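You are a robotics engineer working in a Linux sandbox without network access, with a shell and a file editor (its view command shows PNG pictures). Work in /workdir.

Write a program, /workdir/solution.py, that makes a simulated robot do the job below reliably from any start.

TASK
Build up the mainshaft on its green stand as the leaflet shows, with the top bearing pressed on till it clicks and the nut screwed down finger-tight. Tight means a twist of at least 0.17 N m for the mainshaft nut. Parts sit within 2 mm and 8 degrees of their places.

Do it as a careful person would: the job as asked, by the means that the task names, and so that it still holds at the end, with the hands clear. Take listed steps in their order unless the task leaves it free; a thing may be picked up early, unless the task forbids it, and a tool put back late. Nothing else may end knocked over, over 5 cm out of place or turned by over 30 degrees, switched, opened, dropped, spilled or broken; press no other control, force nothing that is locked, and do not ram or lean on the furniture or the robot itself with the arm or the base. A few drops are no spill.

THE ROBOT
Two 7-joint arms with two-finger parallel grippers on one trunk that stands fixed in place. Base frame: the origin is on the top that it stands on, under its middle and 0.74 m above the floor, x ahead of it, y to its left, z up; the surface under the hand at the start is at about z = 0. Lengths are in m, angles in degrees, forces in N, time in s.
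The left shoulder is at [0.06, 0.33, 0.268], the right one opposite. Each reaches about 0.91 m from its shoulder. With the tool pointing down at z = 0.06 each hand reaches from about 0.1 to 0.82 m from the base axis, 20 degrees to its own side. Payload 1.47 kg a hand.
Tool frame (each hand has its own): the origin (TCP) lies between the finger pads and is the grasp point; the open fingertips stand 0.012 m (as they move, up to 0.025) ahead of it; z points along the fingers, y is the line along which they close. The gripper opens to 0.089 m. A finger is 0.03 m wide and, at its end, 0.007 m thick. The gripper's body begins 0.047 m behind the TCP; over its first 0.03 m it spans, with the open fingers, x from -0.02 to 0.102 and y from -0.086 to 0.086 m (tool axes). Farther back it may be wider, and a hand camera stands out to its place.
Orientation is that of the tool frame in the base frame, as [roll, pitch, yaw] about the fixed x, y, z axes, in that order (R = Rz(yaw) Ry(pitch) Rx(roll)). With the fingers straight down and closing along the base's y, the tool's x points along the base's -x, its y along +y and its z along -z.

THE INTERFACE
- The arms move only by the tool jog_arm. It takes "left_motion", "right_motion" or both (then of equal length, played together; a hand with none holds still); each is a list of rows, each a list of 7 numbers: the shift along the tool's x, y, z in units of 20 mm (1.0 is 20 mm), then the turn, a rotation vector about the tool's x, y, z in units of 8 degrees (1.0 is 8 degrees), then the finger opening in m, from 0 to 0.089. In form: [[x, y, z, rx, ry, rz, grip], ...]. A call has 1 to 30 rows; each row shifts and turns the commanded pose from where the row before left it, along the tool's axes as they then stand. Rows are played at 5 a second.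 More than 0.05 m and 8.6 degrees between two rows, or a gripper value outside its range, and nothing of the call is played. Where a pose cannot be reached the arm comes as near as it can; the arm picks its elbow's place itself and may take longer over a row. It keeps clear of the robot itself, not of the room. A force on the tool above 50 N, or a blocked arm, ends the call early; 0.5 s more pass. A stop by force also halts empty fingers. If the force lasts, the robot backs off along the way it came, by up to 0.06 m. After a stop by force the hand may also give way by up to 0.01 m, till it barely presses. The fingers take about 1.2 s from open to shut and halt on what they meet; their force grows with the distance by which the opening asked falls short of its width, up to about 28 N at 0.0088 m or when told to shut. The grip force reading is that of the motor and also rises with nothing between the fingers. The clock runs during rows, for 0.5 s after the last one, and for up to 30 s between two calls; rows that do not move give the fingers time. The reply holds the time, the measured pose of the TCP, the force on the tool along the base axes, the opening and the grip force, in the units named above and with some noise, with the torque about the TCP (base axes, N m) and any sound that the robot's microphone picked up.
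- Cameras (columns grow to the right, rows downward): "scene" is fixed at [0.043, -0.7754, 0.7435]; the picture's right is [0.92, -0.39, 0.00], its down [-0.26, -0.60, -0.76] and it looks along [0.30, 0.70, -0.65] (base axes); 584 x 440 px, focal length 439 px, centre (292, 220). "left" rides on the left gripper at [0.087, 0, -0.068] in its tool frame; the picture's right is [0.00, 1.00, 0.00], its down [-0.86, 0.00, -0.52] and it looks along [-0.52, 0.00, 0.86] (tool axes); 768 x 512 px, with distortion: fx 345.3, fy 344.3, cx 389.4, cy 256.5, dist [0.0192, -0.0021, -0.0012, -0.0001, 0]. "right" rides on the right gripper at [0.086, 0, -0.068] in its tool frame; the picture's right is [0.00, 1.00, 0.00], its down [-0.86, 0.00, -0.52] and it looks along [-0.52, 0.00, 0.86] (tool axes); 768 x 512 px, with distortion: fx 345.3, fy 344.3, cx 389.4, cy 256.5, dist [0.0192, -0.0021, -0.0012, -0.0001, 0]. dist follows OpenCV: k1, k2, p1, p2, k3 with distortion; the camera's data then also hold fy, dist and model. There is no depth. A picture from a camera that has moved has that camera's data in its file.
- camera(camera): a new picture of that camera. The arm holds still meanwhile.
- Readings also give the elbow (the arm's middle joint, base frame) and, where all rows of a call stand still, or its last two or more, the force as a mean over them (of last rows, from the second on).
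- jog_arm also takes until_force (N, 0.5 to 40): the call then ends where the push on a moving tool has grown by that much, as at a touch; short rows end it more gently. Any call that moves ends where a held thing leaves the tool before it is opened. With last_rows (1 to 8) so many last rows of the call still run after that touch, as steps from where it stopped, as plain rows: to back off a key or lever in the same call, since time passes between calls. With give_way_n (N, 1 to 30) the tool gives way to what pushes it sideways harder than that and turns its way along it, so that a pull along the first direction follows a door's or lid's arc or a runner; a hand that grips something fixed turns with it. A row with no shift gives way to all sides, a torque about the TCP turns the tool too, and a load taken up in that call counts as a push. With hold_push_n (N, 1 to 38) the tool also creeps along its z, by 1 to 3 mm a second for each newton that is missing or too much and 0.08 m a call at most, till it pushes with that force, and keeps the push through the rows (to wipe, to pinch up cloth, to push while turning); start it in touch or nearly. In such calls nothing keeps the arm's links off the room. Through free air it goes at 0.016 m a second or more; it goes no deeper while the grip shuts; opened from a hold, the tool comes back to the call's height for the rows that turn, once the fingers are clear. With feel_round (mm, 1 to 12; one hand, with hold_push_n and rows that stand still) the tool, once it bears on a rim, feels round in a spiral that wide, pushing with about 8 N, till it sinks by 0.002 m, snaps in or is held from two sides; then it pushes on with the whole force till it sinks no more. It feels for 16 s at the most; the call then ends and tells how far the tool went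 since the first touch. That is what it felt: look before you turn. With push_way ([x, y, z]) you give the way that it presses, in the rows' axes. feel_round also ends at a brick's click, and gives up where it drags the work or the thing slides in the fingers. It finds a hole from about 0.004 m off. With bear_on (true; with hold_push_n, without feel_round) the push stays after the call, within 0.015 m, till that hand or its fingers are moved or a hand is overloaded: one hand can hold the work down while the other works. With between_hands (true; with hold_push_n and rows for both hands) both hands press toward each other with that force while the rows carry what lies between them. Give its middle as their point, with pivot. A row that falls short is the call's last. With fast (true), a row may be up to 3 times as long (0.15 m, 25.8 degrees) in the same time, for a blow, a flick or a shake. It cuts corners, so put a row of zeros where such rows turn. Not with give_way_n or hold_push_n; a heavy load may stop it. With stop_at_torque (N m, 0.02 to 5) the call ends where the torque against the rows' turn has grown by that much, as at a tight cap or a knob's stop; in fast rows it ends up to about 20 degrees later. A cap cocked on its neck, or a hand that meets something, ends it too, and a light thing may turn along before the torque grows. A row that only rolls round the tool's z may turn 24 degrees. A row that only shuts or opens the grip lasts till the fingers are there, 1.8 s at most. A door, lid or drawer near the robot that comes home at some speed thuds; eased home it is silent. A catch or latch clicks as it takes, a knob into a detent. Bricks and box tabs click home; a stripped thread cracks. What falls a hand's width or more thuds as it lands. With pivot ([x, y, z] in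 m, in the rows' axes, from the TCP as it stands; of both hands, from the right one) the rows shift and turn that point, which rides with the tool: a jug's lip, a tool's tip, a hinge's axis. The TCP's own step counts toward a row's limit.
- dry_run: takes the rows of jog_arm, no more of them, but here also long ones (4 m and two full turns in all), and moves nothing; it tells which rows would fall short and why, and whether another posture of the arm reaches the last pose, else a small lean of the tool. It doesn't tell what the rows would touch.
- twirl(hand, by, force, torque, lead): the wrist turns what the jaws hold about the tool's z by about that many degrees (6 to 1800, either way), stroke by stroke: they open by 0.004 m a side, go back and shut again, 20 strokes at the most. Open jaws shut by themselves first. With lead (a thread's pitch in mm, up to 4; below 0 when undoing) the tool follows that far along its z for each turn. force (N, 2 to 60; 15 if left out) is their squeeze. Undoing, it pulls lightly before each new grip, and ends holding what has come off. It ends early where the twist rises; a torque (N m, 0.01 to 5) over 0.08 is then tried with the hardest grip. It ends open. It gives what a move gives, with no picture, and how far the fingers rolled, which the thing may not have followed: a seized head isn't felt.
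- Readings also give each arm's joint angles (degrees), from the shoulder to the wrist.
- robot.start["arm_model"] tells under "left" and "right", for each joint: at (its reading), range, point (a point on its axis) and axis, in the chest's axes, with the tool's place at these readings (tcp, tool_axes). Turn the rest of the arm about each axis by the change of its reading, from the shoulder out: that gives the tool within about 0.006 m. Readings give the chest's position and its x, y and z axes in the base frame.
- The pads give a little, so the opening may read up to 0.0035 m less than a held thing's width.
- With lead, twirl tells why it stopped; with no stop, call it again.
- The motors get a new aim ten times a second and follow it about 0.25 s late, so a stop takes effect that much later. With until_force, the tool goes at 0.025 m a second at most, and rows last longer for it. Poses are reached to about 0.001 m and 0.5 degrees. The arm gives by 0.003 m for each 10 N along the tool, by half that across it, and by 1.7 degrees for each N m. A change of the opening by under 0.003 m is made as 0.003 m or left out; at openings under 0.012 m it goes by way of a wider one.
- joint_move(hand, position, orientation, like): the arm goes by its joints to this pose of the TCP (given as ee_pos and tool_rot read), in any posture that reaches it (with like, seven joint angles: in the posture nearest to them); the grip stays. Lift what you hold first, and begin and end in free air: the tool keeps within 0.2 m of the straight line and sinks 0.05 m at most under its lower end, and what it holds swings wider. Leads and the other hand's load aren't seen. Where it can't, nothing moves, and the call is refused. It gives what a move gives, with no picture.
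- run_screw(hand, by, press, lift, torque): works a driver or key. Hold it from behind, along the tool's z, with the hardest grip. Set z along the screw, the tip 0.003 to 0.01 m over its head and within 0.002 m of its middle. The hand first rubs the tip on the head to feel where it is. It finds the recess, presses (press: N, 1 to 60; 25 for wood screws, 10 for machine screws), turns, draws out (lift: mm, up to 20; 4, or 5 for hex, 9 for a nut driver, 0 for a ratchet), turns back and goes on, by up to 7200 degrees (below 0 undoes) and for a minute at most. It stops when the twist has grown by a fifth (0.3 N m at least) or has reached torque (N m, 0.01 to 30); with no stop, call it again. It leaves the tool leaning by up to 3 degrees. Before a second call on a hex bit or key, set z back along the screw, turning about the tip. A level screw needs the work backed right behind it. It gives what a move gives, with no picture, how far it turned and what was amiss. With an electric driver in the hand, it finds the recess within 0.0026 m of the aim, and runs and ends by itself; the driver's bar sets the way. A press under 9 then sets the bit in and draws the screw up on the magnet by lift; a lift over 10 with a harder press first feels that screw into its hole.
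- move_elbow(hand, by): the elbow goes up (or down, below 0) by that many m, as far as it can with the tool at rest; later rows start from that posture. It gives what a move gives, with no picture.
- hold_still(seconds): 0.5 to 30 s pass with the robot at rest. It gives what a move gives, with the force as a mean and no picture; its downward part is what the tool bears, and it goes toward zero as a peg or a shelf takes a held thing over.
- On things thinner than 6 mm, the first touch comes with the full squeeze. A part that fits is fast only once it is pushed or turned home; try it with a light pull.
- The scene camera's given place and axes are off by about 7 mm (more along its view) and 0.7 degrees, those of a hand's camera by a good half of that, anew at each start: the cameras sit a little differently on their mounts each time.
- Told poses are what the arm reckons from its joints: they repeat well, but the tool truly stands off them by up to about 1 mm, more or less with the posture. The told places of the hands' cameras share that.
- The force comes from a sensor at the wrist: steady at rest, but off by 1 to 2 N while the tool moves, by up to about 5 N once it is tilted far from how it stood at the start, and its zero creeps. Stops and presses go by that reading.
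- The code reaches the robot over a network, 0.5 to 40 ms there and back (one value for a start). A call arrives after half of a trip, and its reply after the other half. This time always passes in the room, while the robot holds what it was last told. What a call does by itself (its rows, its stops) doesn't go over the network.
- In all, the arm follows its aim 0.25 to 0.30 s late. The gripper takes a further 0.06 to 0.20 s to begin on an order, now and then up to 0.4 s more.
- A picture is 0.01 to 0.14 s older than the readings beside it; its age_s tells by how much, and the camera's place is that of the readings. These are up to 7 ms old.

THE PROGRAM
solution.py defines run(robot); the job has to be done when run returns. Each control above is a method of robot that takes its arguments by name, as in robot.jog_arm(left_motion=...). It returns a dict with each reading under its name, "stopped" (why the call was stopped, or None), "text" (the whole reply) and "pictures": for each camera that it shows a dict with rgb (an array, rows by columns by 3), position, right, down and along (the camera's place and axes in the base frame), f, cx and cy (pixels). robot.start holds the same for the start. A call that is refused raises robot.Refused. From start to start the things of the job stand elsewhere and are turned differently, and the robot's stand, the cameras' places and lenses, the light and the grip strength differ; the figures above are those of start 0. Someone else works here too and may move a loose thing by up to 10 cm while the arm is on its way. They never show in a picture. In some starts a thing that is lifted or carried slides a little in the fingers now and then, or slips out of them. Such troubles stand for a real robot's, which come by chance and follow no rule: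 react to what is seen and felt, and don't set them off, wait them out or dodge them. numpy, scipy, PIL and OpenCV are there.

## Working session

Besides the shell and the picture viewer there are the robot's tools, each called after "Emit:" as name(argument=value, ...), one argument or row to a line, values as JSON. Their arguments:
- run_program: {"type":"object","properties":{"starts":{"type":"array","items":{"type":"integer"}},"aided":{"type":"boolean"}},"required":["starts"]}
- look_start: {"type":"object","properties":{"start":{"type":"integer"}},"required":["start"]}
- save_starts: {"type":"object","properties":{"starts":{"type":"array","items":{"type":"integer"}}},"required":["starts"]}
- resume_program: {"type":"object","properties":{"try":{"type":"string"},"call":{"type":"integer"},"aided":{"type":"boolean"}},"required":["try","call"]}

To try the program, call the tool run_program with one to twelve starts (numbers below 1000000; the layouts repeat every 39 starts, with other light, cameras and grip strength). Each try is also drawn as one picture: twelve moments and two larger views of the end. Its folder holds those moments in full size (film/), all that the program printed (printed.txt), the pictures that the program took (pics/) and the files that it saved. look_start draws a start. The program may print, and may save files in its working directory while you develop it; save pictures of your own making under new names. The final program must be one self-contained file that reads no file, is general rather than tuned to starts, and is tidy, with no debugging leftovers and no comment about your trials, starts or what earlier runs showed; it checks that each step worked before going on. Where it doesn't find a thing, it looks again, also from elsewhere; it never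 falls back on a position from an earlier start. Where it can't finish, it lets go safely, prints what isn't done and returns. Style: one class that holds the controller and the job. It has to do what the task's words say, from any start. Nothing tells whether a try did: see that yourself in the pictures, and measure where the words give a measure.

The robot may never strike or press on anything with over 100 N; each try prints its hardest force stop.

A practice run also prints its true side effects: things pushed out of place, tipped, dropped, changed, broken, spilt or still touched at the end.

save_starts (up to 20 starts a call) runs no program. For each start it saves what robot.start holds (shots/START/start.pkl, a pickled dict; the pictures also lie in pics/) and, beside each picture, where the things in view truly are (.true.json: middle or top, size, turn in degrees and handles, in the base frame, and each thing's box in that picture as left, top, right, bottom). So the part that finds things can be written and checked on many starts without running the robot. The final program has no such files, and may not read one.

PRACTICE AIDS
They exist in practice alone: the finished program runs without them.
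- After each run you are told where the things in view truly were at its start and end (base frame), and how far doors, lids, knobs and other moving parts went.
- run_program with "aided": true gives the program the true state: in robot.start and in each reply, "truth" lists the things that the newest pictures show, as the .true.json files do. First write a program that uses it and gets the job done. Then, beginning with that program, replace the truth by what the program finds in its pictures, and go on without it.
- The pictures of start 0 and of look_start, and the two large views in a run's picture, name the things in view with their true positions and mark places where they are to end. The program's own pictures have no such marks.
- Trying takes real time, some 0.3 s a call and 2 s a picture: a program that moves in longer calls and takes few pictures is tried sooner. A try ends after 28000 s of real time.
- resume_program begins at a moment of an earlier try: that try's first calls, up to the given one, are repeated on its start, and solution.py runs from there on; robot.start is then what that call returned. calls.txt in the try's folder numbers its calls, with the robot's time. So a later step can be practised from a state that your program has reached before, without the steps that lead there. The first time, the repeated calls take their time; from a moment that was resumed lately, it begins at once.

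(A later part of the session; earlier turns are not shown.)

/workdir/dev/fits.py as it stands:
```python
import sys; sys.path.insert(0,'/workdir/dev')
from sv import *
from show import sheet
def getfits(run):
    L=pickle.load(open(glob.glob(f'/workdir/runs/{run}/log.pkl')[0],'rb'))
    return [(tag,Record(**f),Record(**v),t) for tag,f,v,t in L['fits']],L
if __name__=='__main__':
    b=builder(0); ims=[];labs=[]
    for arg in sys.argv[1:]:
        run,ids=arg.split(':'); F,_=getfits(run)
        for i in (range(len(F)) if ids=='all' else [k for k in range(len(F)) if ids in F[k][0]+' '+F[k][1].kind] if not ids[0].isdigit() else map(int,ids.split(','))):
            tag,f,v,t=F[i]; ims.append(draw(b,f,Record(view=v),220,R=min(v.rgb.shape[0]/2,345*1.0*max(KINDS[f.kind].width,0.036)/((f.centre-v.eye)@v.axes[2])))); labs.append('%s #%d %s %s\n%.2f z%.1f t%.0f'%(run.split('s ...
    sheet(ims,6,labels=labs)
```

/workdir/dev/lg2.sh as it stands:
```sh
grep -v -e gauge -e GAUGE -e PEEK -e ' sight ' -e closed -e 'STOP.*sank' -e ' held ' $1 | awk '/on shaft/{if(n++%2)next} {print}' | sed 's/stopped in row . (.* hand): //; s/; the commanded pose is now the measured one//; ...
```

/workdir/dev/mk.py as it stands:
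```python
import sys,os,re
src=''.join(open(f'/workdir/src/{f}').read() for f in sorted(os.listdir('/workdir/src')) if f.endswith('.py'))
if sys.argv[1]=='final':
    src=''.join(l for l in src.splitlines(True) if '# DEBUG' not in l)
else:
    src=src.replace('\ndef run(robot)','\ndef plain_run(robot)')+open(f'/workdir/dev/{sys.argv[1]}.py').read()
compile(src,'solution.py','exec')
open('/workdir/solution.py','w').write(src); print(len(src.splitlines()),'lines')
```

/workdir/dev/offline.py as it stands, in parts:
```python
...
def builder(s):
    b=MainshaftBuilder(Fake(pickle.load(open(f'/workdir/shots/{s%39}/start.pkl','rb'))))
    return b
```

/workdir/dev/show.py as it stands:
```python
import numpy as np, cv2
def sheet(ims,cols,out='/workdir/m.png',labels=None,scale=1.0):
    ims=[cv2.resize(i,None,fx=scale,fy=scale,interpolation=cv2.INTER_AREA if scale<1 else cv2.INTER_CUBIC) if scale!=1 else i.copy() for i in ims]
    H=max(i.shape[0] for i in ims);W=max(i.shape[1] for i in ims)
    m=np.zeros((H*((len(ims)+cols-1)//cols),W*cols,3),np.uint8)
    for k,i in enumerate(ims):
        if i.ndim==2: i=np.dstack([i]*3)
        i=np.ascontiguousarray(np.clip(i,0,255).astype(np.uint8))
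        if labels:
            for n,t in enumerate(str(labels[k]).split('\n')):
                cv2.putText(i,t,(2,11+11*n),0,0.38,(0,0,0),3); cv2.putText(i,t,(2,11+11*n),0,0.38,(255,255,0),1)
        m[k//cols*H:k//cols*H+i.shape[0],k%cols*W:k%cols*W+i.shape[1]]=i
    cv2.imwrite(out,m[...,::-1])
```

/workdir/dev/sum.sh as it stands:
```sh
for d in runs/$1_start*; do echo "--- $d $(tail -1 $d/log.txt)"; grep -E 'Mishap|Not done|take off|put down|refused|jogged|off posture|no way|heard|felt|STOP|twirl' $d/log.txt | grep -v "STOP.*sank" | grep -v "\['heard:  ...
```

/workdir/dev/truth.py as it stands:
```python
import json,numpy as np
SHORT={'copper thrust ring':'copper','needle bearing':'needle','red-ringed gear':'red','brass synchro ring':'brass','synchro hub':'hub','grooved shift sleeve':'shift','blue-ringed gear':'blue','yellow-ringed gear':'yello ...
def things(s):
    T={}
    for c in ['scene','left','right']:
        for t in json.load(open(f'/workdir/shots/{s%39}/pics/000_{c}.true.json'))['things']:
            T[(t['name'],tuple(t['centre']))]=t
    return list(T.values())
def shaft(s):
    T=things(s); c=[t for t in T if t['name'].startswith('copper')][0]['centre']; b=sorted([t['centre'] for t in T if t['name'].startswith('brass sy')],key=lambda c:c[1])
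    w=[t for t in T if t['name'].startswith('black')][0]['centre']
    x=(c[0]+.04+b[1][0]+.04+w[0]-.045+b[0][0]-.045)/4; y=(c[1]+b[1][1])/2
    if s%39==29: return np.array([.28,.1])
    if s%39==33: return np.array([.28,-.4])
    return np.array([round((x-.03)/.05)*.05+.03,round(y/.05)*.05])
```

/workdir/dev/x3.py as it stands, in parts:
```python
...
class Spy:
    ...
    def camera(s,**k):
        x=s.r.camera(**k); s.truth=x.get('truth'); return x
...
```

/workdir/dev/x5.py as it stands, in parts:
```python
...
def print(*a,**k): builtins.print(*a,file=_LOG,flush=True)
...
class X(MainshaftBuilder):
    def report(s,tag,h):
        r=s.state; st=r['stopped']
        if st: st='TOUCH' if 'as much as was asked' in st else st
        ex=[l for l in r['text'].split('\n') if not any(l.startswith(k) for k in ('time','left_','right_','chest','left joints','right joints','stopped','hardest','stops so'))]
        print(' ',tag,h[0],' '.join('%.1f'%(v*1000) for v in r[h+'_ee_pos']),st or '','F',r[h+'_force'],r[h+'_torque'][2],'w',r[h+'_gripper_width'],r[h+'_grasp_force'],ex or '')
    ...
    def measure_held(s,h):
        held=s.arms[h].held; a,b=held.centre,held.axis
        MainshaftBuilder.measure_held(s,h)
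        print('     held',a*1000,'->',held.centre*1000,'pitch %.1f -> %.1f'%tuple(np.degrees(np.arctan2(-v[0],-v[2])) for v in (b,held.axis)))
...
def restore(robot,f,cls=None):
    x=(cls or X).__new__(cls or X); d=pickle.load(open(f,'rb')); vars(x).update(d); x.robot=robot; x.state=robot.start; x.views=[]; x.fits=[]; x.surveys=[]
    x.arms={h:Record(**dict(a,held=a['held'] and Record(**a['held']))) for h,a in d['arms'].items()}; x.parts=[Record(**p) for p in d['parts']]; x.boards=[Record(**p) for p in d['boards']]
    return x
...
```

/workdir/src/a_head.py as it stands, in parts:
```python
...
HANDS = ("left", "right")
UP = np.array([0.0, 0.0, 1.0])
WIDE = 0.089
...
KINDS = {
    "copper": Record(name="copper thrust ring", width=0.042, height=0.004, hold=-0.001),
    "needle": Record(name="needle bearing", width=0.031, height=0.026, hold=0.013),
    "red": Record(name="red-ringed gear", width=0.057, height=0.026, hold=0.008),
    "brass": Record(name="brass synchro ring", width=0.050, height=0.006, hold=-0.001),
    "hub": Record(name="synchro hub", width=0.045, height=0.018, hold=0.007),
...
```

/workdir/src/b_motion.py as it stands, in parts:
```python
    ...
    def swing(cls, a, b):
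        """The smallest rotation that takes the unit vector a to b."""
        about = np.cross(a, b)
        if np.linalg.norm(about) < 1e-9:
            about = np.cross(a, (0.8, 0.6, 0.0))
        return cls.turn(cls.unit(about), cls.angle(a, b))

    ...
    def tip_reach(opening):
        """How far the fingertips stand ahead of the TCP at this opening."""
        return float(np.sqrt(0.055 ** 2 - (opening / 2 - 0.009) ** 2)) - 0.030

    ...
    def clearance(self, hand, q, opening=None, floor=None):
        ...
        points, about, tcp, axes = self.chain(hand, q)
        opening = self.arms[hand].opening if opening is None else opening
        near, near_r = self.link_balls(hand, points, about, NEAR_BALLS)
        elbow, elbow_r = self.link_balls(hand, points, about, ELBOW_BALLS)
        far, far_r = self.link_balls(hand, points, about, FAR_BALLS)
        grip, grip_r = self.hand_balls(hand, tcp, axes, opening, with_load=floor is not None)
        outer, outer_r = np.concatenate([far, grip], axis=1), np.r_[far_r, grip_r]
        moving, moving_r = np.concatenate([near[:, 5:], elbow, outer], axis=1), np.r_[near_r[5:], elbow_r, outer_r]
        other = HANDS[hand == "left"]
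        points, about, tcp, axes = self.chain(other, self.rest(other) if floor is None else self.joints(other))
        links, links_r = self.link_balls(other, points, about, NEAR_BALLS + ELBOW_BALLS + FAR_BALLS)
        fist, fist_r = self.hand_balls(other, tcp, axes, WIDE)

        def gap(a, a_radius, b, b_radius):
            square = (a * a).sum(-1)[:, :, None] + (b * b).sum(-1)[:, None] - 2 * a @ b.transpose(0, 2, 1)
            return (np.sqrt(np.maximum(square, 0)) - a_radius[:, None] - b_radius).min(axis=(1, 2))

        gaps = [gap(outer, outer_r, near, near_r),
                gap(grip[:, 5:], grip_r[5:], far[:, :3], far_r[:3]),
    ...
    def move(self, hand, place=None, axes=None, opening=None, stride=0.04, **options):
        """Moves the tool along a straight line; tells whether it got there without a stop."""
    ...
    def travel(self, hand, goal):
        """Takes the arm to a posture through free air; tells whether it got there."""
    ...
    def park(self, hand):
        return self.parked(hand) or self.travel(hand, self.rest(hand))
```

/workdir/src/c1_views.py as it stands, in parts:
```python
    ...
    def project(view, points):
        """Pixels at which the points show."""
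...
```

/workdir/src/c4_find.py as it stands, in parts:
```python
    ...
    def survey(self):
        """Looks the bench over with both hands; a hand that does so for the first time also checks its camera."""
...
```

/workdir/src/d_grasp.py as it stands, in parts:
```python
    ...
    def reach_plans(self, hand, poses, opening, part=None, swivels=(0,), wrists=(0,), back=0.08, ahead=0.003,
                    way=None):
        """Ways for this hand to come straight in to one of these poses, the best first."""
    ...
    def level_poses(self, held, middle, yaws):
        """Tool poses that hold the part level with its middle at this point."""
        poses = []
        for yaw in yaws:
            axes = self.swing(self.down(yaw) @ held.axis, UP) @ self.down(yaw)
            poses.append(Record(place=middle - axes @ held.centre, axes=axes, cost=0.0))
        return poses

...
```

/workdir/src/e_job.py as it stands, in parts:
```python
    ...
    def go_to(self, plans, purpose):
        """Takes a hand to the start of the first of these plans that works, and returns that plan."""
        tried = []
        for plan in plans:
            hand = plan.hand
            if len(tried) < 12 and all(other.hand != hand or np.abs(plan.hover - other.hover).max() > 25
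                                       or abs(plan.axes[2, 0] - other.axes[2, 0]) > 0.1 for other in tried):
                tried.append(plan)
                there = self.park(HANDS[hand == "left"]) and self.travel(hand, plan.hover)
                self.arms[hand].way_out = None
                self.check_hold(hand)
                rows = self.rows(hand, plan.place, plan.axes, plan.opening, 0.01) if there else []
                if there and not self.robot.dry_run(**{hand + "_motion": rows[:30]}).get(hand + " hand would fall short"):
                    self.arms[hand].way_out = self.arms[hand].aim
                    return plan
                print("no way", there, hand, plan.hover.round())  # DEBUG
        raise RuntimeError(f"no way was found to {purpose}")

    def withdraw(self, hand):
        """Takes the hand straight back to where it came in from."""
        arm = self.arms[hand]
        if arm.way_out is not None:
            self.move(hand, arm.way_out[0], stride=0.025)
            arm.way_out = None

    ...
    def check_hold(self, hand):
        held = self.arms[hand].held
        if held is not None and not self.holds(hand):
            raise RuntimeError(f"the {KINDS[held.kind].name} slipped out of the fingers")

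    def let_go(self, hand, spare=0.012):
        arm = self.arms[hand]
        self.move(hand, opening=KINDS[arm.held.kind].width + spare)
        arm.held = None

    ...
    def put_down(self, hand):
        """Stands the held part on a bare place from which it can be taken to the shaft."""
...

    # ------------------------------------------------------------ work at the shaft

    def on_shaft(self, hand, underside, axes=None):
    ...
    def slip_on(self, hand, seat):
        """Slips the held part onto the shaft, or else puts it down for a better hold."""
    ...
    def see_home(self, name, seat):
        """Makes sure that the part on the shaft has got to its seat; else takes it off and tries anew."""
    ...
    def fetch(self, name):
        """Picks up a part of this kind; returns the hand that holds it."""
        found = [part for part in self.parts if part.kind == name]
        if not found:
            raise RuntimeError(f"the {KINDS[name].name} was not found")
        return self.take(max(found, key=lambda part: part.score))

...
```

```bash
cd /workdir; sed -n '/== bearing/,$p' runs/033_start148/log.txt | grep -v -e gauge -e ' sight ' | sed 's/stopped in row . (.* hand): //; s/; the commanded pose is now the measured one//; s/it sank and bears again, or is held from two sides/SANK/' | cut -c1-190 | head -60
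```

```text
== bearing 955.8
plan right 210 0 0.018 0.22 [ 34.   2.  -0. 137.   0.  41.   4.]
  closed r 408.0 -93.9 25.9  F [0.2, 0.2, 0.6] 0.0 w 0.0469 27.8 
  STOP 968.7 stopped (right hand): the held thing left the tool
   ['heard: thud'] 968.7
off posture right [ 38.7 -24.5  -0.7 132.5  -0.6  69.9   6. ] [ 46. -32.   0. 137.   0.  75.   6.]
Mishap: the mainshaft bearing slipped out of the fingers.
== bearing 970.1
survey 16 views 1029.5 {'left': (True, array([0.3, 0.5, 2.9, 1.7, 2.2, 4.4])), 'right': (True, array([ -1.1,  -6.3, -12.8,   5.5,  -0.9,  -3. ]))} 2 boards
  washer 325 191 19 t0 1.05; bearing 251 -27 13 t21 0.86; nut 121 188 6 t0 0.85
plan left 120 -55 0.018 4.36 [ 85.  -7.   4. 168.  64. -25. -44.]
  closed l 243.3 -19.9 34.0  F [0.0, -0.6, 1.2] 0.04 w 0.0451 28.5 
refused left [ 82.5  -6.6   5.9 168.2  62.9 -25.3 -42.8] [  33.  -15.    1.  138.   48.   78. -124.] it found no way there; nothing moved
jogged [  70.9  -18.4  -33.6  139.5   40.5   70.6 -118. ] None
off posture left [  70.9  -18.4  -33.6  139.5   40.5   70.6 -118. ] [  16.    6.   -1.  139.   43.   78. -152.]
  put down pitch -55 l 287.7 109.1 34.7 TOUCH F [0.2, 0.4, 2.2] -0.05 w 0.0451 28.0 
plan left 225 0 0.018 0.21 [ 47. -20.   0. 157.   0.  43.  92.]
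  closed l 274.9 98.6 35.2  F [0.4, -0.9, 1.2] -0.01 w 0.0464 27.7 
  #73 held bearing [280.4 -98.  261.9] tilt 0 score 1.10
     held [ 0.9 -0.  19.2] -> [ 0.6 -0.  19.2] pitch -0.1 -> -0.3
    GAUGE bearing left shift -0.45 play 2.54/2.20
    GAUGE bearing left shift 0.60 play 2.50/2.20
  lower 171.0 -> 173.2 l 279.6 -99.4 199.4 TOUCH F [0.2, -0.2, 1.2] -0.01 w 0.0464 27.7 
  #74 on shaft 0.2 0.6/0.75 bearing [280.6 -99.  180.2] tilt 2 score 0.75
  #75 on shaft 0.2 0.6/0.75 bearing [280.6 -99.  180.2] tilt 2 score 0.75
  on bearing l 280.3 -100.2 212.5 TOUCH F [0.4, 0.1, 1.9] -0.01 w 0.0224 0.0 
  pressed l 281.4 -101.2 212.5  F [-2.5, 6.9, 26.5] -0.03 w 0.022 3.4 
  pressed l 281.4 -101.3 212.5  F [-2.7, 8.5, 32.0] -0.03 w 0.022 3.7 
  pressed l 281.5 -101.4 212.5  F [-4.1, 11.4, 39.0] -0.04 w 0.0224 4.5 
Mishap: the bearing did not click home.
== bearing 1129.4
  #76 on shaft 0.1 0.3/0.70 bearing [280.3 -98.8 180.1] tilt 1 score 0.70
  #77 on shaft 0.1 0.3/0.70 bearing [280.3 -98.8 180.1] tilt 1 score 0.70
  on bearing l 279.4 -99.1 212.7 TOUCH F [0.4, -0.1, 1.9] 0.0 w 0.0172 0.0 
  pressed l 279.5 -100.6 212.3  F [-5.0, 8.1, 26.9] 0.03 w 0.0235 3.2 
  STOP 1144.6 the force on the tool passed its limit at 50 N (the readings are from after the stop)
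  pressed l 279.5 -100.8 212.4 the force on the tool passed its limit at 50 N (the readings are from after the stop) F [0.3, -0.2, 2.0] -0.01 w 0.0231 0.0 
  pressed l 279.5 -103.1 212.2  F [-7.9, 13.1, 39.3] 0.04 w 0.0255 4.9 
  STOP 1149.7 the held thing left the tool
Mishap: the bearing did not click home.
== bearing 1151.6
  #78 on shaft -0.3 0.2/0.77 bearing [280.2 -98.7 179.7] tilt 1 score 0.77
  #79 on shaft -0.3 0.2/0.77 bearing [280.2 -98.7 179.7] tilt 1 score 0.77
  on bearing l 280.9 -99.3 212.4 TOUCH F [0.3, 0.4, 2.1] 0.0 w 0.0224 0.1 
  STOP 1164.0 the force on the tool passed its limit at 50 N (the readings are from after the stop)
  pressed l 280.7 -100.1 212.4 the force on the tool passed its limit at 50 N (the readings are from after the stop) F [0.0, 0.6, 2.3] 0.0 w 0.0231 0.0 
  pressed l 282.0 -101.9 212.6  F [-4.0, 10.4, 31.7] -0.05 w 0.0211 5.8 
  pressed l 282.0 -102.0 212.5  F [-5.5, 13.4, 38.8] -0.04 w 0.0216 5.6 
Mishap: the bearing did not click home.
== bearing 1175.1
  #80 on shaft -1.0 0.3/0.63 bearing [279.8 -99.  179. ] tilt 1 score 0.63
  #81 on shaft -1.0 0.3/0.63 bearing [279.8 -99.  179. ] tilt 1 score 0.63
  on bearing l 280.3 -99.8 212.3 TOUCH F [0.3, 0.5, 2.0] -0.01 w 0.0229 0.8 
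  pressed l 280.0 -100.5 212.2  F [-5.1, 8.2, 27.1] 0.04 w 0.0235 3.1 
  pressed l 279.8 -102.1 212.5  F [-5.4, 7.6, 31.2] 0.02 w 0.0211 2.8 
  pressed l 279.7 -102.3 212.5  F [-7.0, 10.3, 38.0] 0.05 w 0.0216 4.1 
  STOP 1197.5 the held thing left the tool
Mishap: the bearing did not click home.
== bearing 1199.5
  #82 on shaft -0.4 0.5/0.76 bearing [280.3 -99.3 179.6] tilt 1 score 0.76
```

```bash
cd /workdir; cat > t.py <<'E'
import sys; sys.path.insert(0,'/workdir/dev')
from fits import *
b=builder(0)
ims=[]
for run in ('033_start148','033_start149'):
    F,_=getfits(run)
    L=[k for k in range(len(F)) if F[k][1].kind=='bearing']
    print([(k,F[k][0]) for k in L][:12])
    row=[]
    pick=[L[0],L[1]]+[k for k in L if 'held' in F[k][0]][:1]+[k for k in L if 'shaft' in F[k][0]][:1]
    if run.endswith('148'): pick=[L[1],L[3]]+pick[2:]
    for i in pick:
        tag,f,v,t=F[i]; c=b.project(v,f.centre).astype(int); R=int(345*0.032/((f.centre-v.eye)@v.axes[2]))
        im=v.rgb[max(c[1]-R,0):c[1]+R,max(c[0]-R,0):c[0]+R].astype(float); im=(255*(im/255)**0.7).astype(np.uint8)
        row.append(cv2.resize(im,(300,300),interpolation=cv2.INTER_CUBIC))
    ims.append(np.hstack(row))
cv2.imwrite('m.png',np.vstack(ims)[...,::-1])
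E
python t.py; for d in runs/029* runs/032* runs/033*; do echo -n "$(basename $d | sed 's/.*start//'): "; sed -n '/== bearing/,/== washer/p' $d/log.txt | grep -E 'lower|on bearing|pressed|heard' | awk '/lower/{printf "L%s ",$4} /on bearing/{printf "B%s ",$6} /pressed/{printf "P%s ",$5} /heard/{printf "%s ",$2}' | cut -c1-90; echo; done | grep .
```

```text
[(67, 'sight'), (68, 'sight'), (69, 'sight'), (70, 'sight'), (71, 'sight'), (72, 'sight'), (73, 'held'), (74, 'on shaft 0.2 0.6/0.75'), (75, 'on shaft 0.2 0.6/0.75'), (76, 'on shaft 0.1 0.3/0.70'), (77, 'on shaft 0.1 0.3/0.70'), (78, 'on shaft -0.3 0.2/0.77')]
[(69, 'sight'), (70, 'sight'), (71, 'held'), (72, 'on shaft 1.6 0.6/0.76'), (73, 'on shaft 1.6 0.6/0.76'), (74, 'on shaft 0.5 0.6/0.75'), (75, 'on shaft 0.5 0.6/0.75')]
100: L186.0 L174.6 B213.8 snap'] P212.0 r 
104: L175.3 B214.0 snap'] P212.8 l 
106: L173.9 B213.8 snap'] P212.3 r 
113: L174.7 B213.9 snap'] P212.5 r 
116: thud'] L176.8 B213.7 snap'] P212.5 r 
79: L185.6 L176.5 B214.1 snap'] P212.8 r 
80: L175.4 B214.0 snap'] P212.8 r 
82: L174.5 B213.8 snap'] P212.9 r 
87: L174.9 B213.7 snap'] P212.5 r 
88: L176.0 B214.0 snap'] P212.8 l 
91: L174.4 B213.6 snap'] P212.3 r 
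99: L175.0 B213.4 snap'] P212.2 r 
117: L175.1 B213.7 snap'] P212.6 r 
120: thud'] L174.5 B213.8 snap'] P212.5 r 
122: L185.3 L174.5 B214.0 snap'] P212.6 r 
123: L175.2 B213.8 snap'] P212.4 r 
124: L174.4 B213.5 snap'] P212.1 l 
125: L174.7 B213.6 snap'] P212.1 r 
131: L175.1 B213.4 snap'] P212.2 r 
132: L175.0 B213.6 snap'] P212.4 r 
133: L174.3 B213.6 snap'] P212.2 r 
135: L174.4 B213.8 snap'] P212.6 r 
136: L185.1 L174.3 B213.4 snap'] P212.2 r 
137: L174.8 B213.2 snap'] P212.2 r 
140: L175.2 B213.4 snap'] P212.2 r 
141: L174.4 B213.3 snap'] P212.3 r 
142: L174.8 B213.9 snap'] P210.4 r 
144: L174.5 B214.0 snap'] P212.7 r 
146: L174.3 B213.1 snap'] P210.0 l 
147: L174.8 B214.4 snap'] P213.2 l 
148: thud'] L173.2 B212.5 P212.5 P212.5 P212.5 B212.7 P212.3 P212.4 P212.2 B212.4 P212.4 P212.6
149: L174.7 B213.3 snap'] P212.4 r 
151: L174.8 B213.7 snap'] P212.4 r 
153: L174.2 B213.5 snap'] P211.8 r 
154: L175.6 B215.1 snap'] P214.1 r 
155: L174.0 B213.1 snap'] P211.9 r 
```

View /workdir/m.png

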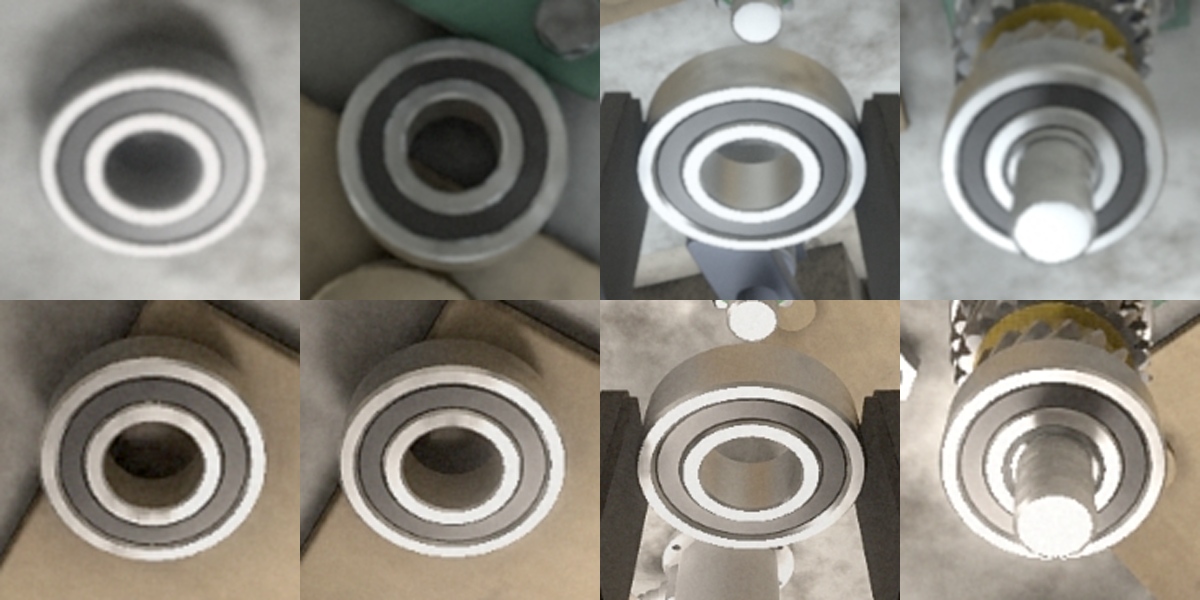

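```bash
cd /workdir; awk '$2>=1098 && $2<=1131' runs/033_start148/calls.txt | tr '\n' ';'; ls runs/033_start148 | grep ck_ | tail -9; cat > dev/x5_tail.py <<'E'

def run(robot):
    for cam in ('left','scene'):
        r=robot.camera(camera=cam)
        print(r['text'][-300:])
        for t in r['truth']:
            if 'bearing' in t['name']: print(t)
E
cat dev/x4.py dev/x5_tail.py > dev/x5.py; python dev/mk.py x5
```

```text
813 1098.3 s jog_arm;814 1099.1 s jog_arm;815 1099.9 s jog_arm;816 1102.3 s jog_arm;817 1103.5 s jog_arm;818 1104.8 s jog_arm;819 1105.8 s joint_move;820 1105.8 s camera;821 1109.2 s joint_move;822 1109.2 s camera;823 1110.8 s joint_move;824 1110.9 s dry_run;825 1111.8 s jog_arm;826 1113.2 s jog_arm;827 1115.5 s jog_arm;828 1119.6 s jog_arm;829 1123.2 s jog_arm;830 1126.7 s jog_arm;831 1127.5 s jog_arm;832 1128.2 s jog_arm;833 1129.4 s jog_arm;834 1130.5 s joint_move;835 1130.5 s camera;ck_00932.8_lead_green.pkl
ck_00955.8_step_bearing.pkl
ck_00970.1_step_bearing.pkl
ck_01083.7_lead_bearing.pkl
ck_01129.4_step_bearing.pkl
ck_01151.6_step_bearing.pkl
ck_01175.1_step_bearing.pkl
ck_01199.5_step_bearing.pkl
ck_01221.7_step_bearing.pkl
1691 lines
```

Emit:
resume_program(
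  try="033_start148",
  call=820,
  aided=true,
)

```text
start 148: the program ran to its end; ended at 1102 s after 2 calls; force stops 0; side effects: none; picture: runs/034_start148/film.png
truly, at the start (base frame, m): copper thrust ring middle [0.24, -0.22, 0.019], turned -90.0 degrees; needle bearing middle [0.088, -0.009, 0.013], turned -72.0 degrees; red-ringed gear middle [0.337, 0.095, 0.022], turned -29.0 degrees; brass synchro ring middle [0.24, 0.02, 0.02], turned -57.0 degrees; synchro hub middle [0.363, -0.47, 0.009], turned 147.0 degrees; grooved shift sleeve middle [0.414, -0.014, 0.021], turned 68.0 degrees; brass synchro ring middle [0.325, -0.305, 0.02], turned -24.0 degrees; needle bearing middle [0.066, -0.14, 0.013], turned -173.0 degrees; blue-ringed gear middle [0.421, -0.353, 0.022], turned 102.0 degrees; yellow-ringed gear middle [0.425, 0.1, 0.018], turned -13.0 degrees; distance sleeve middle [0.222, -0.123, 0.013], turned -36.0 degrees; green-ringed gear middle [0.397, -0.174, 0.015], turned -158.0 degrees; black lock washer middle [0.325, 0.19, 0.019], turned 53.0 degrees; mainshaft bearing middle [0.408, -0.093, 0.007], turned -88.0 degrees; mainshaft nut middle [0.121, 0.187, 0.007], turned -94.0 degrees; mainshaft leaflet middle [0.596, -0.16, 0.133], turned -85.0 degrees
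truly, at the end (base frame, m): red-ringed gear middle [0.281, -0.1, 0.071], turned -45.0 degrees; brass synchro ring middle [0.28, -0.1, 0.105], turned -82.0 degrees; grooved shift sleeve middle [0.281, -0.1, 0.093], turned 65.0 degrees; blue-ringed gear middle [0.28, -0.101, 0.115], turned 151.0 degrees; yellow-ringed gear middle [0.28, -0.1, 0.137], turned -30.0 degrees; distance sleeve middle [0.28, -0.1, 0.151], turned -117.0 degrees; green-ringed gear middle [0.28, -0.1, 0.165], turned 148.0 degrees; black lock washer middle [0.325, 0.19, 0.019], turned 53.0 degrees; mainshaft bearing middle [0.093, -0.105, 0.007], turned 95.0 degrees; mainshaft nut middle [0.121, 0.187, 0.007], turned -94.0 degrees; right gear board middle [0.325, -0.305, 0.009], turned -90.0 degrees; left gear board middle [0.325, 0.105, 0.009], turned -90.0 degrees; mainshaft leaflet middle [0.596, -0.16, 0.133], turned -85.0 degrees
```

```bash
cd /workdir; python - <<'E'
p='src/e_job.py'; s=open(p).read()
old='''                there = self.park(HANDS[hand == "left"]) and self.travel(hand, plan.hover)
'''
new='''                other = HANDS[hand == "left"]
                there = (self.arms[other].held is not None or self.park(other)) and self.travel(hand, plan.hover)
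'''
assert old in s; s=s.replace(old,new)
s=s.replace('''all(other.hand != hand or np.abs(plan.hover - other.hover).max() > 25
                                       or abs(plan.axes[2, 0] - other.axes[2, 0]) > 0.1 for other in tried):''','''all(old.hand != hand or np.abs(plan.hover - old.hover).max() > 25
                                       or abs(plan.axes[2, 0] - old.axes[2, 0]) > 0.1 for old in tried):''')
old='''    # ------------------------------------------------------------ work at the shaft
'''
new='''    def turn_over(self, giver):
        """Passes the held part to the other hand, which takes it from its other side; returns that hand."""
        taker, held = HANDS[giver == "left"], self.arms[giver].held
        kind, way = KINDS[held.kind], np.array([0.0, self.arms[taker].side, 0.0])
        lay, middle = self.swing(UP, way), np.array([0.3, 0.0, 0.42])
        poses = [Record(place=middle + lay @ pose.place, axes=lay @ pose.axes, cost=0.0)
                 for pose in self.level_poses(held, np.zeros(3), range(0, 360, 30))]
        plan = self.go_to(self.reach_plans(giver, poses, kind.width, None, (0, -30, 30), (-90, 90), 0.0, way=way),
                          f"turn the {kind.name} over")
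        place = middle + (kind.height / 2 - kind.hold - self.tip_reach(kind.width)) * way
        poses = [Record(place=place, axes=np.c_[side * plan.axes[:, 1], np.cross(way, side * plan.axes[:, 1]), way], cost=0.0)
                 for side in (-1, 1)]
        plan = self.go_to(self.reach_plans(taker, poses, WIDE, None, (0, -30, 30), (-90, 90), 0.13, way=-way),
                          f"take the {kind.name} over")
        self.check_hold(giver)
        self.move(taker, place - 0.04 * way, opening=kind.width + 0.026)
        there = self.move(taker, place, stride=0.01, until_force=5)
        self.report("at handover", taker)  # DEBUG
        if there:
            self.move(taker, opening=kind.width - 0.012)
            self.arms[taker].held = Record(kind=held.kind, centre=plan.axes.T @ (middle - place), axis=-UP, mark=np.array([1.0, 0, 0]))
            self.report("handed", taker)  # DEBUG
        self.let_go(giver, 0.026)
        self.withdraw(taker)
        self.check_hold(taker)
        return taker

'''+old
assert old in s; s=s.replace(old,new); open(p,'w').write(s)
E
cat dev/offline.py | head -40; cat > t.py <<'E'
import sys; sys.path.insert(0,'/workdir/dev')
from offline import *
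b=builder(8); b.stand=shaft(8)
for giver in HANDS:
  for pitch in (0,-55,40):
    taker=HANDS[giver=='left']; a=np.radians(pitch)
    held=Record(kind='bearing',centre=np.array([0,0,0.02]),axis=np.array([-np.sin(a),0,-np.cos(a)]))
    way=np.array([0.0,b.arms[taker].side,0]); kind=KINDS['bearing']
    lay,middle=b.swing(UP,way),np.array([0.3,0,0.42])
    poses=[Record(place=middle+lay@p.place,axes=lay@p.axes,cost=0.0) for p in b.level_poses(held,np.zeros(3),range(0,360,30))]
    P=b.reach_plans(giver,poses,kind.width,None,(0,-30,30),(-90,90),0.0,way=way)
    print(giver,pitch,way,len(P),[(round(p.cost,2),p.hover.round(),p.axes[:,0].round(1)) for p in P[:2]])
    plan=P[0]
    place = middle + (kind.height / 2 - kind.hold - b.tip_reach(kind.width)) * way
    poses = [Record(place=place, axes=np.c_[side * plan.axes[:, 1], np.cross(way, side * plan.axes[:, 1]), way], cost=0.0) for side in (-1, 1)]
    P=b.reach_plans(taker, poses, WIDE, None, (0, -30, 30), (-90, 90), 0.13, way=-way)
    print('   ',len(P),[(round(p.cost,2),p.hover.round(),p.axes[:,0].round(1)) for p in P[:2]])
E
python dev/mk.py x4; python t.py
```

```text
import sys,pickle,types,time; sys.path.insert(0,'/workdir/dev')
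import numpy as np
from truth import *
src=''.join(open(f'/workdir/src/{f}').read() for f in sorted(__import__('os').listdir('/workdir/src')) if f.endswith('.py'))
exec(compile(src,'src','exec'),globals())
class Fake:
    class Refused(Exception): pass
    def __init__(s,st): s.start=st
def truth_part(t):
    return Record(kind=SHORT[t['name']],centre=np.array(t['centre']),axis=UP.copy(),mark=np.array([np.cos(np.radians(t['yaw'])),np.sin(np.radians(t['yaw'])),0]),tilt=t['tilt'])
def builder(s):
    b=MainshaftBuilder(Fake(pickle.load(open(f'/workdir/shots/{s%39}/start.pkl','rb'))))
    return b
1712 lines
left 0 [0. 1. 0.] 70 [(np.float64(0.42), array([ 12.,  -8.,   0., 146., -81., -82., -19.]), array([-0.9, -0. ,  0.5])), (np.float64(0.45), array([ 12.,  -8.,   0., 146., -81., -82., -49.]), array([-1.,  0.,  0.]))]
    12 [(np.float64(0.59), array([ 11., -48., -22., 158.,  73.,  88., -81.]), array([ 0.5, -0. ,  0.9])), (np.float64(0.59), array([ 11., -48., -22., 158.,  73.,  88., -81.]), array([ 0.5, -0. ,  0.9]))]
left -55 [0. 1. 0.] 45 [(np.float64(0.15), array([ 54., -48.,   0., 142.,   1.,  41., 134.]), array([ 0.3,  0.8, -0.5])), (np.float64(0.27), array([ 39., -33.,   0., 124.,  29.,  68., 123.]), array([ 0. ,  0.8, -0.6]))]
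    12 [(np.float64(0.56), array([ 11., -48., -22., 158.,  73.,  88., -51.]), array([ 0.9, -0. ,  0.5])), (np.float64(0.56), array([ 11., -48., -22., 158.,  73.,  88., -51.]), array([ 0.9, -0. ,  0.5]))]
left 40 [0. 1. 0.] 66 [(np.float64(0.08), array([ 54., -57.,  -0., 166.,  -0.,  -0., -66.]), array([-0.7, -0.6,  0.4])), (np.float64(0.08), array([ 54., -57.,  -0., 166.,  -0.,  -0., -66.]), array([-0.7, -0.6,  0.4]))]
    12 [(np.float64(0.59), array([ 11., -48., -22., 158.,  73.,  88., -81.]), array([ 0.5, -0. ,  0.9])), (np.float64(0.59), array([ 11., -48., -22., 158.,  73.,  88., -81.]), array([ 0.5, -0. ,  0.9]))]
right 0 [ 0. -1.  0.] 70 [(np.float64(0.42), array([ 12.,  -8.,   0., 146., -81., -82., -19.]), array([-0.9,  0. ,  0.5])), (np.float64(0.45), array([ 12.,  -8.,   0., 146., -81., -82., -49.]), array([-1.,  0.,  0.]))]
    12 [(np.float64(0.59), array([ 11., -48., -22., 158.,  73.,  88., -81.]), array([0.5, 0. , 0.9])), (np.float64(0.59), array([ 11., -48., -22., 158.,  73.,  88., -81.]), array([0.5, 0. , 0.9]))]
right -55 [ 0. -1.  0.] 42 [(np.float64(0.15), array([ 54., -48.,   0., 142.,   1.,  41., 134.]), array([ 0.3, -0.8, -0.5])), (np.float64(0.27), array([ 39., -33.,   0., 124.,  29.,  68., 123.]), array([-0. , -0.8, -0.6]))]
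    12 [(np.float64(0.56), array([ 11., -48., -22., 158.,  73.,  88., -51.]), array([0.9, 0. , 0.5])), (np.float64(0.56), array([ 11., -48., -22., 158.,  73.,  88., -51.]), array([0.9, 0. , 0.5]))]
right 40 [ 0. -1.  0.] 66 [(np.float64(0.08), array([ 54., -57.,  -0., 166.,   0.,   0., -66.]), array([-0.7,  0.6,  0.4])), (np.float64(0.08), array([ 54., -57.,  -0., 166.,   0.,   0., -66.]), array([-0.7,  0.6,  0.4]))]
    12 [(np.float64(0.59), array([ 11., -48., -22., 158.,  73.,  88., -81.]), array([0.5, 0. , 0.9])), (np.float64(0.59), array([ 11., -48., -22., 158.,  73.,  88., -81.]), array([0.5, 0. , 0.9]))]
```

```bash
cd /workdir; ls runs/032_start125 | grep -E 'step_(needle|bearing)'; for t in $(ls runs/032_start125 | grep -E 'step_(needle|bearing)' | sed 's/ck_0*//; s/_.*//'); do grep " $t s" runs/032_start125/calls.txt; done; cat > dev/x5_tail.py <<'E'

def run(robot):
    import glob
    def truth(x,h,tag):
        r=robot.camera(camera=h)
        for t in r.get('truth',[]):
            if t['tilt']>30 or t['centre'][2]>0.17: print('   TRUE',tag,t['name'],t['centre'],'tilt',t['tilt'])
    if robot.start['time']<300:
        x=restore(robot,sorted(glob.glob('/workdir/runs/032_start125/ck_*step_needle.pkl'))[0])
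        for h,a in x.arms.items(): a.aim=x.pose(h)
        try:
            for name in ('red','blue','yellow','green','hub','brass','shift'):
                print('==',name)
                h=x.turn_over(x.fetch(name)); truth(x,h,'held')
                try: x.measure_held(h)
                except RuntimeError as e: print(e)
                x.put_down(h)
            x.survey()
            truth(x,'scene','end')
        finally: pickle.dump(dict(fits=x.fits,surveys=x.surveys[:3]),open('log.pkl','wb'))
    else:
        x=restore(robot,sorted(glob.glob('/workdir/runs/032_start125/ck_*step_bearing.pkl'))[0])
        for h,a in x.arms.items(): a.aim=x.pose(h)
        h=x.turn_over(x.fetch('bearing')); truth(x,h,'held')
        x.slip_on(h,0.173)
        try: x.see_home('bearing',0.173)
        except RuntimeError as e: print(e)
        truth(x,h,'end')
E
cat dev/x4.py dev/x5_tail.py > dev/x5.py; python dev/mk.py x5
```

```text
ck_00147.6_step_needle.pkl
ck_00487.0_step_needle.pkl
ck_00761.8_step_bearing.pkl
103 147.6 s joint_move
104 147.6 s camera
372 487.0 s joint_move
373 487.0 s camera
608 761.8 s joint_move
609 761.8 s camera
1740 lines
```

Emit:
resume_program(
  try="032_start125",
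  call=104,
  aided=true,
)

```text
start 125: the program ran to its end; ended at 601 s after 301 calls; force stops 0; side effects: none; picture: runs/035_start125/film.png
truly, at the start (base frame, m): copper thrust ring middle [0.253, -0.233, 0.019], turned -88.0 degrees; needle bearing middle [0.102, 0.096, 0.013], turned 144.0 degrees; red-ringed gear middle [0.186, 0.214, 0.019], turned 163.0 degrees; brass synchro ring middle [0.24, 0.02, 0.02], turned -57.0 degrees; synchro hub middle [0.154, -0.427, 0.009], turned 129.0 degrees; grooved shift sleeve middle [0.296, 0.115, 0.021], turned -89.0 degrees; brass synchro ring middle [0.341, -0.314, 0.02], turned -22.0 degrees; needle bearing middle [0.39, -0.141, 0.013], turned -146.0 degrees; blue-ringed gear middle [0.412, -0.402, 0.022], turned 105.0 degrees; yellow-ringed gear middle [0.422, -0.066, 0.009], turned 42.0 degrees; distance sleeve middle [0.389, 0.196, 0.015], turned -141.0 degrees; green-ringed gear middle [0.167, -0.133, 0.008], turned -54.0 degrees; black lock washer middle [0.325, 0.19, 0.019], turned 53.0 degrees; mainshaft bearing middle [0.443, -0.324, 0.016], turned 83.0 degrees; mainshaft nut middle [0.139, -0.029, 0.007], turned 7.0 degrees; right gear board middle [0.341, -0.314, 0.009], turned -88.0 degrees
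truly, at the end (base frame, m):
```

```bash
cd /workdir; grep -v ' sight ' runs/035_start125/log.txt | sed 's/stopped in row . (.* hand): //; s/; the commanded pose is now the measured one//' | cut -c1-170 | head -70
```

```text
== red
plan right 315 -28 0.018 1.51 [ 80.  14.  -6. 124.  26.  27. -85.]
  closed r 183.9 212.2 36.8  F [-1.1, 0.9, 0.0] -0.02 w 0.0567 27.9 
  at handover l 299.9 16.0 419.7  F [0.1, -0.1, -0.3] -0.01 w 0.0827 0.0 
  handed l 299.8 15.9 419.7  F [0.1, 0.3, -0.3] -0.06 w 0.0571 28.3 
   TRUE held red-ringed gear [0.3, 0.132, 0.42] tilt 89
  #2 held red [299.8 132.7 420.2] tilt 90 score 0.30
     held [-0.   0.  16.4] -> [-0.4  0.  15. ] pitch 0.0 -> -0.5
  put down pitch -1 l 372.1 75.9 36.8 TOUCH F [-0.1, -0.4, 0.2] -0.01 w 0.0567 27.9 
== blue
plan right 165 0 0.018 0.03 [-12. -12.  -0. 148.   0.  44.   3.]
  closed r 411.0 -401.9 45.2  F [0.8, -0.3, 0.1] 0.0 w 0.0521 27.9 
refused right [ -6.  -18.3   0.2 145.  -19.5  22.2  -3. ] [ 12.  -8.   0. 146. -81. -82. -19.] it found no way there; nothing moved
jogged [ 24.3  -8.4 -12.4 146.4 -82.1 -80.8 -19.1] None
  at handover l 300.3 23.3 420.4  F [-0.1, -0.2, -0.3] 0.01 w 0.0773 0.0 
  handed l 300.2 23.8 420.4  F [-1.2, 1.4, 0.2] 0.03 w 0.0504 27.9 
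   TRUE held red-ringed gear [0.372, 0.075, 0.022] tilt 180
   TRUE held blue-ringed gear [0.3, 0.13, 0.419] tilt 90
  #5 held FAR blue [296.  122.1 413. ] tilt 88 score 0.42
     held [-0.   0.  23.8] -> [-7.4  0.  32.2] pitch 0.0 -> -2.2
  put down pitch -2 l 84.9 -73.5 39.4  F [-0.1, -0.3, 0.4] 0.0 w 0.0504 28.5 
== yellow
plan right 210 0 0.018 0.24 [ 36.   6.  -0. 131.   0.  43.   6.]
  closed r 420.6 -66.9 28.7  F [-0.1, 0.4, -0.3] -0.02 w 0.046 28.0 
refused right [ 32.4   5.9   3.9 131.2  -0.7  43.    6.9] [ 32.   2.   2. 134. -41. -18.  -6.] it found no way there; nothing moved
jogged [ 30.3   1.8   3.6 134.6 -40.6 -18.3  -6. ] None
  at handover l 299.8 20.3 419.9  F [0.0, 0.0, -0.4] 0.02 w 0.0729 0.0 
  handed l 299.5 20.3 420.0  F [-1.5, 0.0, 0.6] 0.03 w 0.046 28.0 
  #8 held yellow [299.3 132.3 420. ] tilt 90 score 0.91
     held [-0.   0.  20.6] -> [-0.3  0.  19.7] pitch 0.0 -> -0.2
  put down pitch -0 l 84.1 -140.9 28.6 TOUCH F [0.3, -0.8, 0.3] 0.0 w 0.046 27.9 
== green
plan left 120 0 0.018 0.28 [ 77.  10.  -0. 126.   0.  44.  17.]
  closed l 166.2 -131.0 27.6  F [-0.3, -0.5, 0.8] -0.01 w 0.0397 27.6 
refused left [ 45.5 -15.6  -0.3 136.3 -39.6  -2.2  -1.9] [ 12.  -8.   0. 146. -81. -82. -19.] it found no way there; nothing moved
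jogged [ 32.4  -8.7 -19.6 146.3 -82.1 -79.1 -19. ] None
  at handover r 299.5 -20.2 419.8  F [-2.6, 4.0, 0.5] -0.4 w 0.0655 0.1 
  handed r 299.1 -20.2 420.0  F [-4.5, 3.6, 1.5] -0.34 w 0.0397 27.9 
  #11 held green [ 299.9 -129.8  420.1] tilt 90 score 0.99
     held [-0.   0.  20.4] -> [ 0.5 -0.  20.9] pitch 0.0 -> -0.4
  put down pitch -0 r 395.8 -260.0 36.8 TOUCH F [-0.7, -0.1, 0.5] -0.01 w 0.0397 27.7 
== hub
plan right 255 -28 0.018 1.99 [ -52.  -41.  -26.  170.   -0.   71. -144.]
  closed r 151.4 -431.5 30.3  F [-0.7, 1.0, 0.4] -0.05 w 0.0447 28.3 
  at handover l 298.9 21.4 419.9  F [0.3, -0.2, 0.0] -0.04 w 0.0712 0.2 
  handed l 300.3 22.5 419.5  F [1.0, 0.4, -0.2] -0.02 w 0.0447 28.2 
  #14 held hub [300.3 129.5 420.7] tilt 90 score 0.47
     held [-0.   0.  21.3] -> [ 0.   0.  21.4] pitch 0.0 -> 1.0
no way False left [ 96.   9.  -0. 126.   1.  45.  94.]
no way False left [ 96.   9.   0. 125.  -1.  46. -63.]
no way False left [ 96.  10.   0. 124.  -0.  47.  -4.]
  put down pitch 1 l 12.9 -140.7 31.3 TOUCH F [0.2, -0.4, 0.7] -0.01 w 0.0447 27.9 
== brass
plan left 135 0 0.018 0.04 [ 60. -12.   0. 149.   0.  42.  15.]
  closed l 239.6 20.9 38.7  F [0.3, -0.2, 1.0] 0.0 w 0.0491 27.6 
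  at handover r 299.8 -18.9 419.9  F [-3.0, 4.1, 0.6] -0.46 w 0.0764 0.0 
  handed r 299.6 -18.9 420.0  F [-4.3, 4.1, 1.1] -0.43 w 0.0491 27.6 
  #17 held brass [ 300.  -131.4  420.6] tilt 91 score 0.82
     held [-0.   0.  18.6] -> [ 0.8 -0.  18.8] pitch 0.0 -> 0.8
  put down pitch 1 r 299.5 -380.3 32.0 TOUCH F [-0.9, 0.1, 0.6] 0.0 w 0.0491 27.4 
== shift
plan left 135 0 0.018 0.01 [ 42. -20.   0. 156.   0.  44.  -3.]
  closed l 295.6 116.7 43.1  F [-0.8, -0.2, 2.0] -0.01 w 0.0601 27.8 
  at handover r 300.4 -21.7 419.8  F [-2.7, 3.8, 0.5] -0.43 w 0.0863 0.1 
  handed r 299.9 -21.8 420.0  F [-4.8, 3.3, 1.5] -0.32 w 0.0601 28.1 
  #20 held shift [ 299.5 -131.2  420. ] tilt 90 score 0.75
     held [-0.   0.  21.8] -> [ 0.5 -0.  21.9] pitch 0.0 -> -0.4
  put down pitch -0 r 36.9 123.6 33.6 TOUCH F [0.3, 0.4, -0.6] -0.01 w 0.0601 28.1 
survey 16 views 582.7 {'left': (True, array([-2.7,  1. ,  2.4, -1.4, -5.4, -1.8])), 'right': (True, array([ 0.3,  4.1,  7.7,  1. ,  5.2, -4.2]))} 2 boards
  washer 325 191 19 t0 1.01; yellow 83 -139 8 t0 1.00; brass 299 -380 12 t0 0.99; green 395 -260 16 t0 0.96; bearing 442 -323 16 t0 0.89; spacer 389 197 15 t0 0.86; brass
```

Emit:
resume_program(
  try="032_start125",
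  call=609,
  aided=true,
)

```text
start 125: the program ran to its end; ended at 852 s after 68 calls; force stops 0; side effects: none; picture: runs/036_start125/film.png
truly, at the start (base frame, m): copper thrust ring middle [0.253, -0.233, 0.019], turned -88.0 degrees; needle bearing middle [0.102, 0.096, 0.013], turned 144.0 degrees; red-ringed gear middle [0.186, 0.214, 0.019], turned 163.0 degrees; brass synchro ring middle [0.24, 0.02, 0.02], turned -57.0 degrees; synchro hub middle [0.154, -0.427, 0.009], turned 129.0 degrees; grooved shift sleeve middle [0.296, 0.115, 0.021], turned -89.0 degrees; brass synchro ring middle [0.341, -0.314, 0.02], turned -22.0 degrees; needle bearing middle [0.39, -0.141, 0.013], turned -146.0 degrees; blue-ringed gear middle [0.412, -0.402, 0.022], turned 105.0 degrees; yellow-ringed gear middle [0.422, -0.066, 0.009], turned 42.0 degrees; distance sleeve middle [0.389, 0.196, 0.015], turned -141.0 degrees; green-ringed gear middle [0.167, -0.133, 0.008], turned -54.0 degrees; black lock washer middle [0.325, 0.19, 0.019], turned 53.0 degrees; mainshaft bearing middle [0.443, -0.324, 0.016], turned 83.0 degrees; mainshaft nut middle [0.139, -0.029, 0.007], turned 7.0 degrees; right gear board middle [0.341, -0.314, 0.009], turned -88.0 degrees
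truly, at the end (base frame, m): red-ringed gear middle [0.28, -0.101, 0.071], turned 88.0 degrees; grooved shift sleeve middle [0.28, -0.1, 0.093], turned -104.0 degrees; brass synchro ring middle [0.28, -0.1, 0.105], turned 19.0 degrees; blue-ringed gear middle [0.28, -0.1, 0.115], turned 165.0 degrees; yellow-ringed gear middle [0.28, -0.1, 0.137], turned 29.0 degrees; distance sleeve middle [0.28, -0.1, 0.151], turned -147.0 degrees; green-ringed gear middle [0.28, -0.1, 0.165], turned -29.0 degrees; black lock washer middle [0.325, 0.19, 0.019], turned 53.0 degrees; mainshaft bearing middle [0.28, -0.1, 0.18], turned 138.0 degrees; mainshaft nut middle [0.139, -0.029, 0.007], turned 7.0 degrees; left gear board middle [0.325, 0.105, 0.009], turned -90.0 degrees; right gear board middle [0.341, -0.314, 0.009], turned -88.0 degrees; mainshaft leaflet middle [0.6, -0.124, 0.133], turned -90.0 degrees
```

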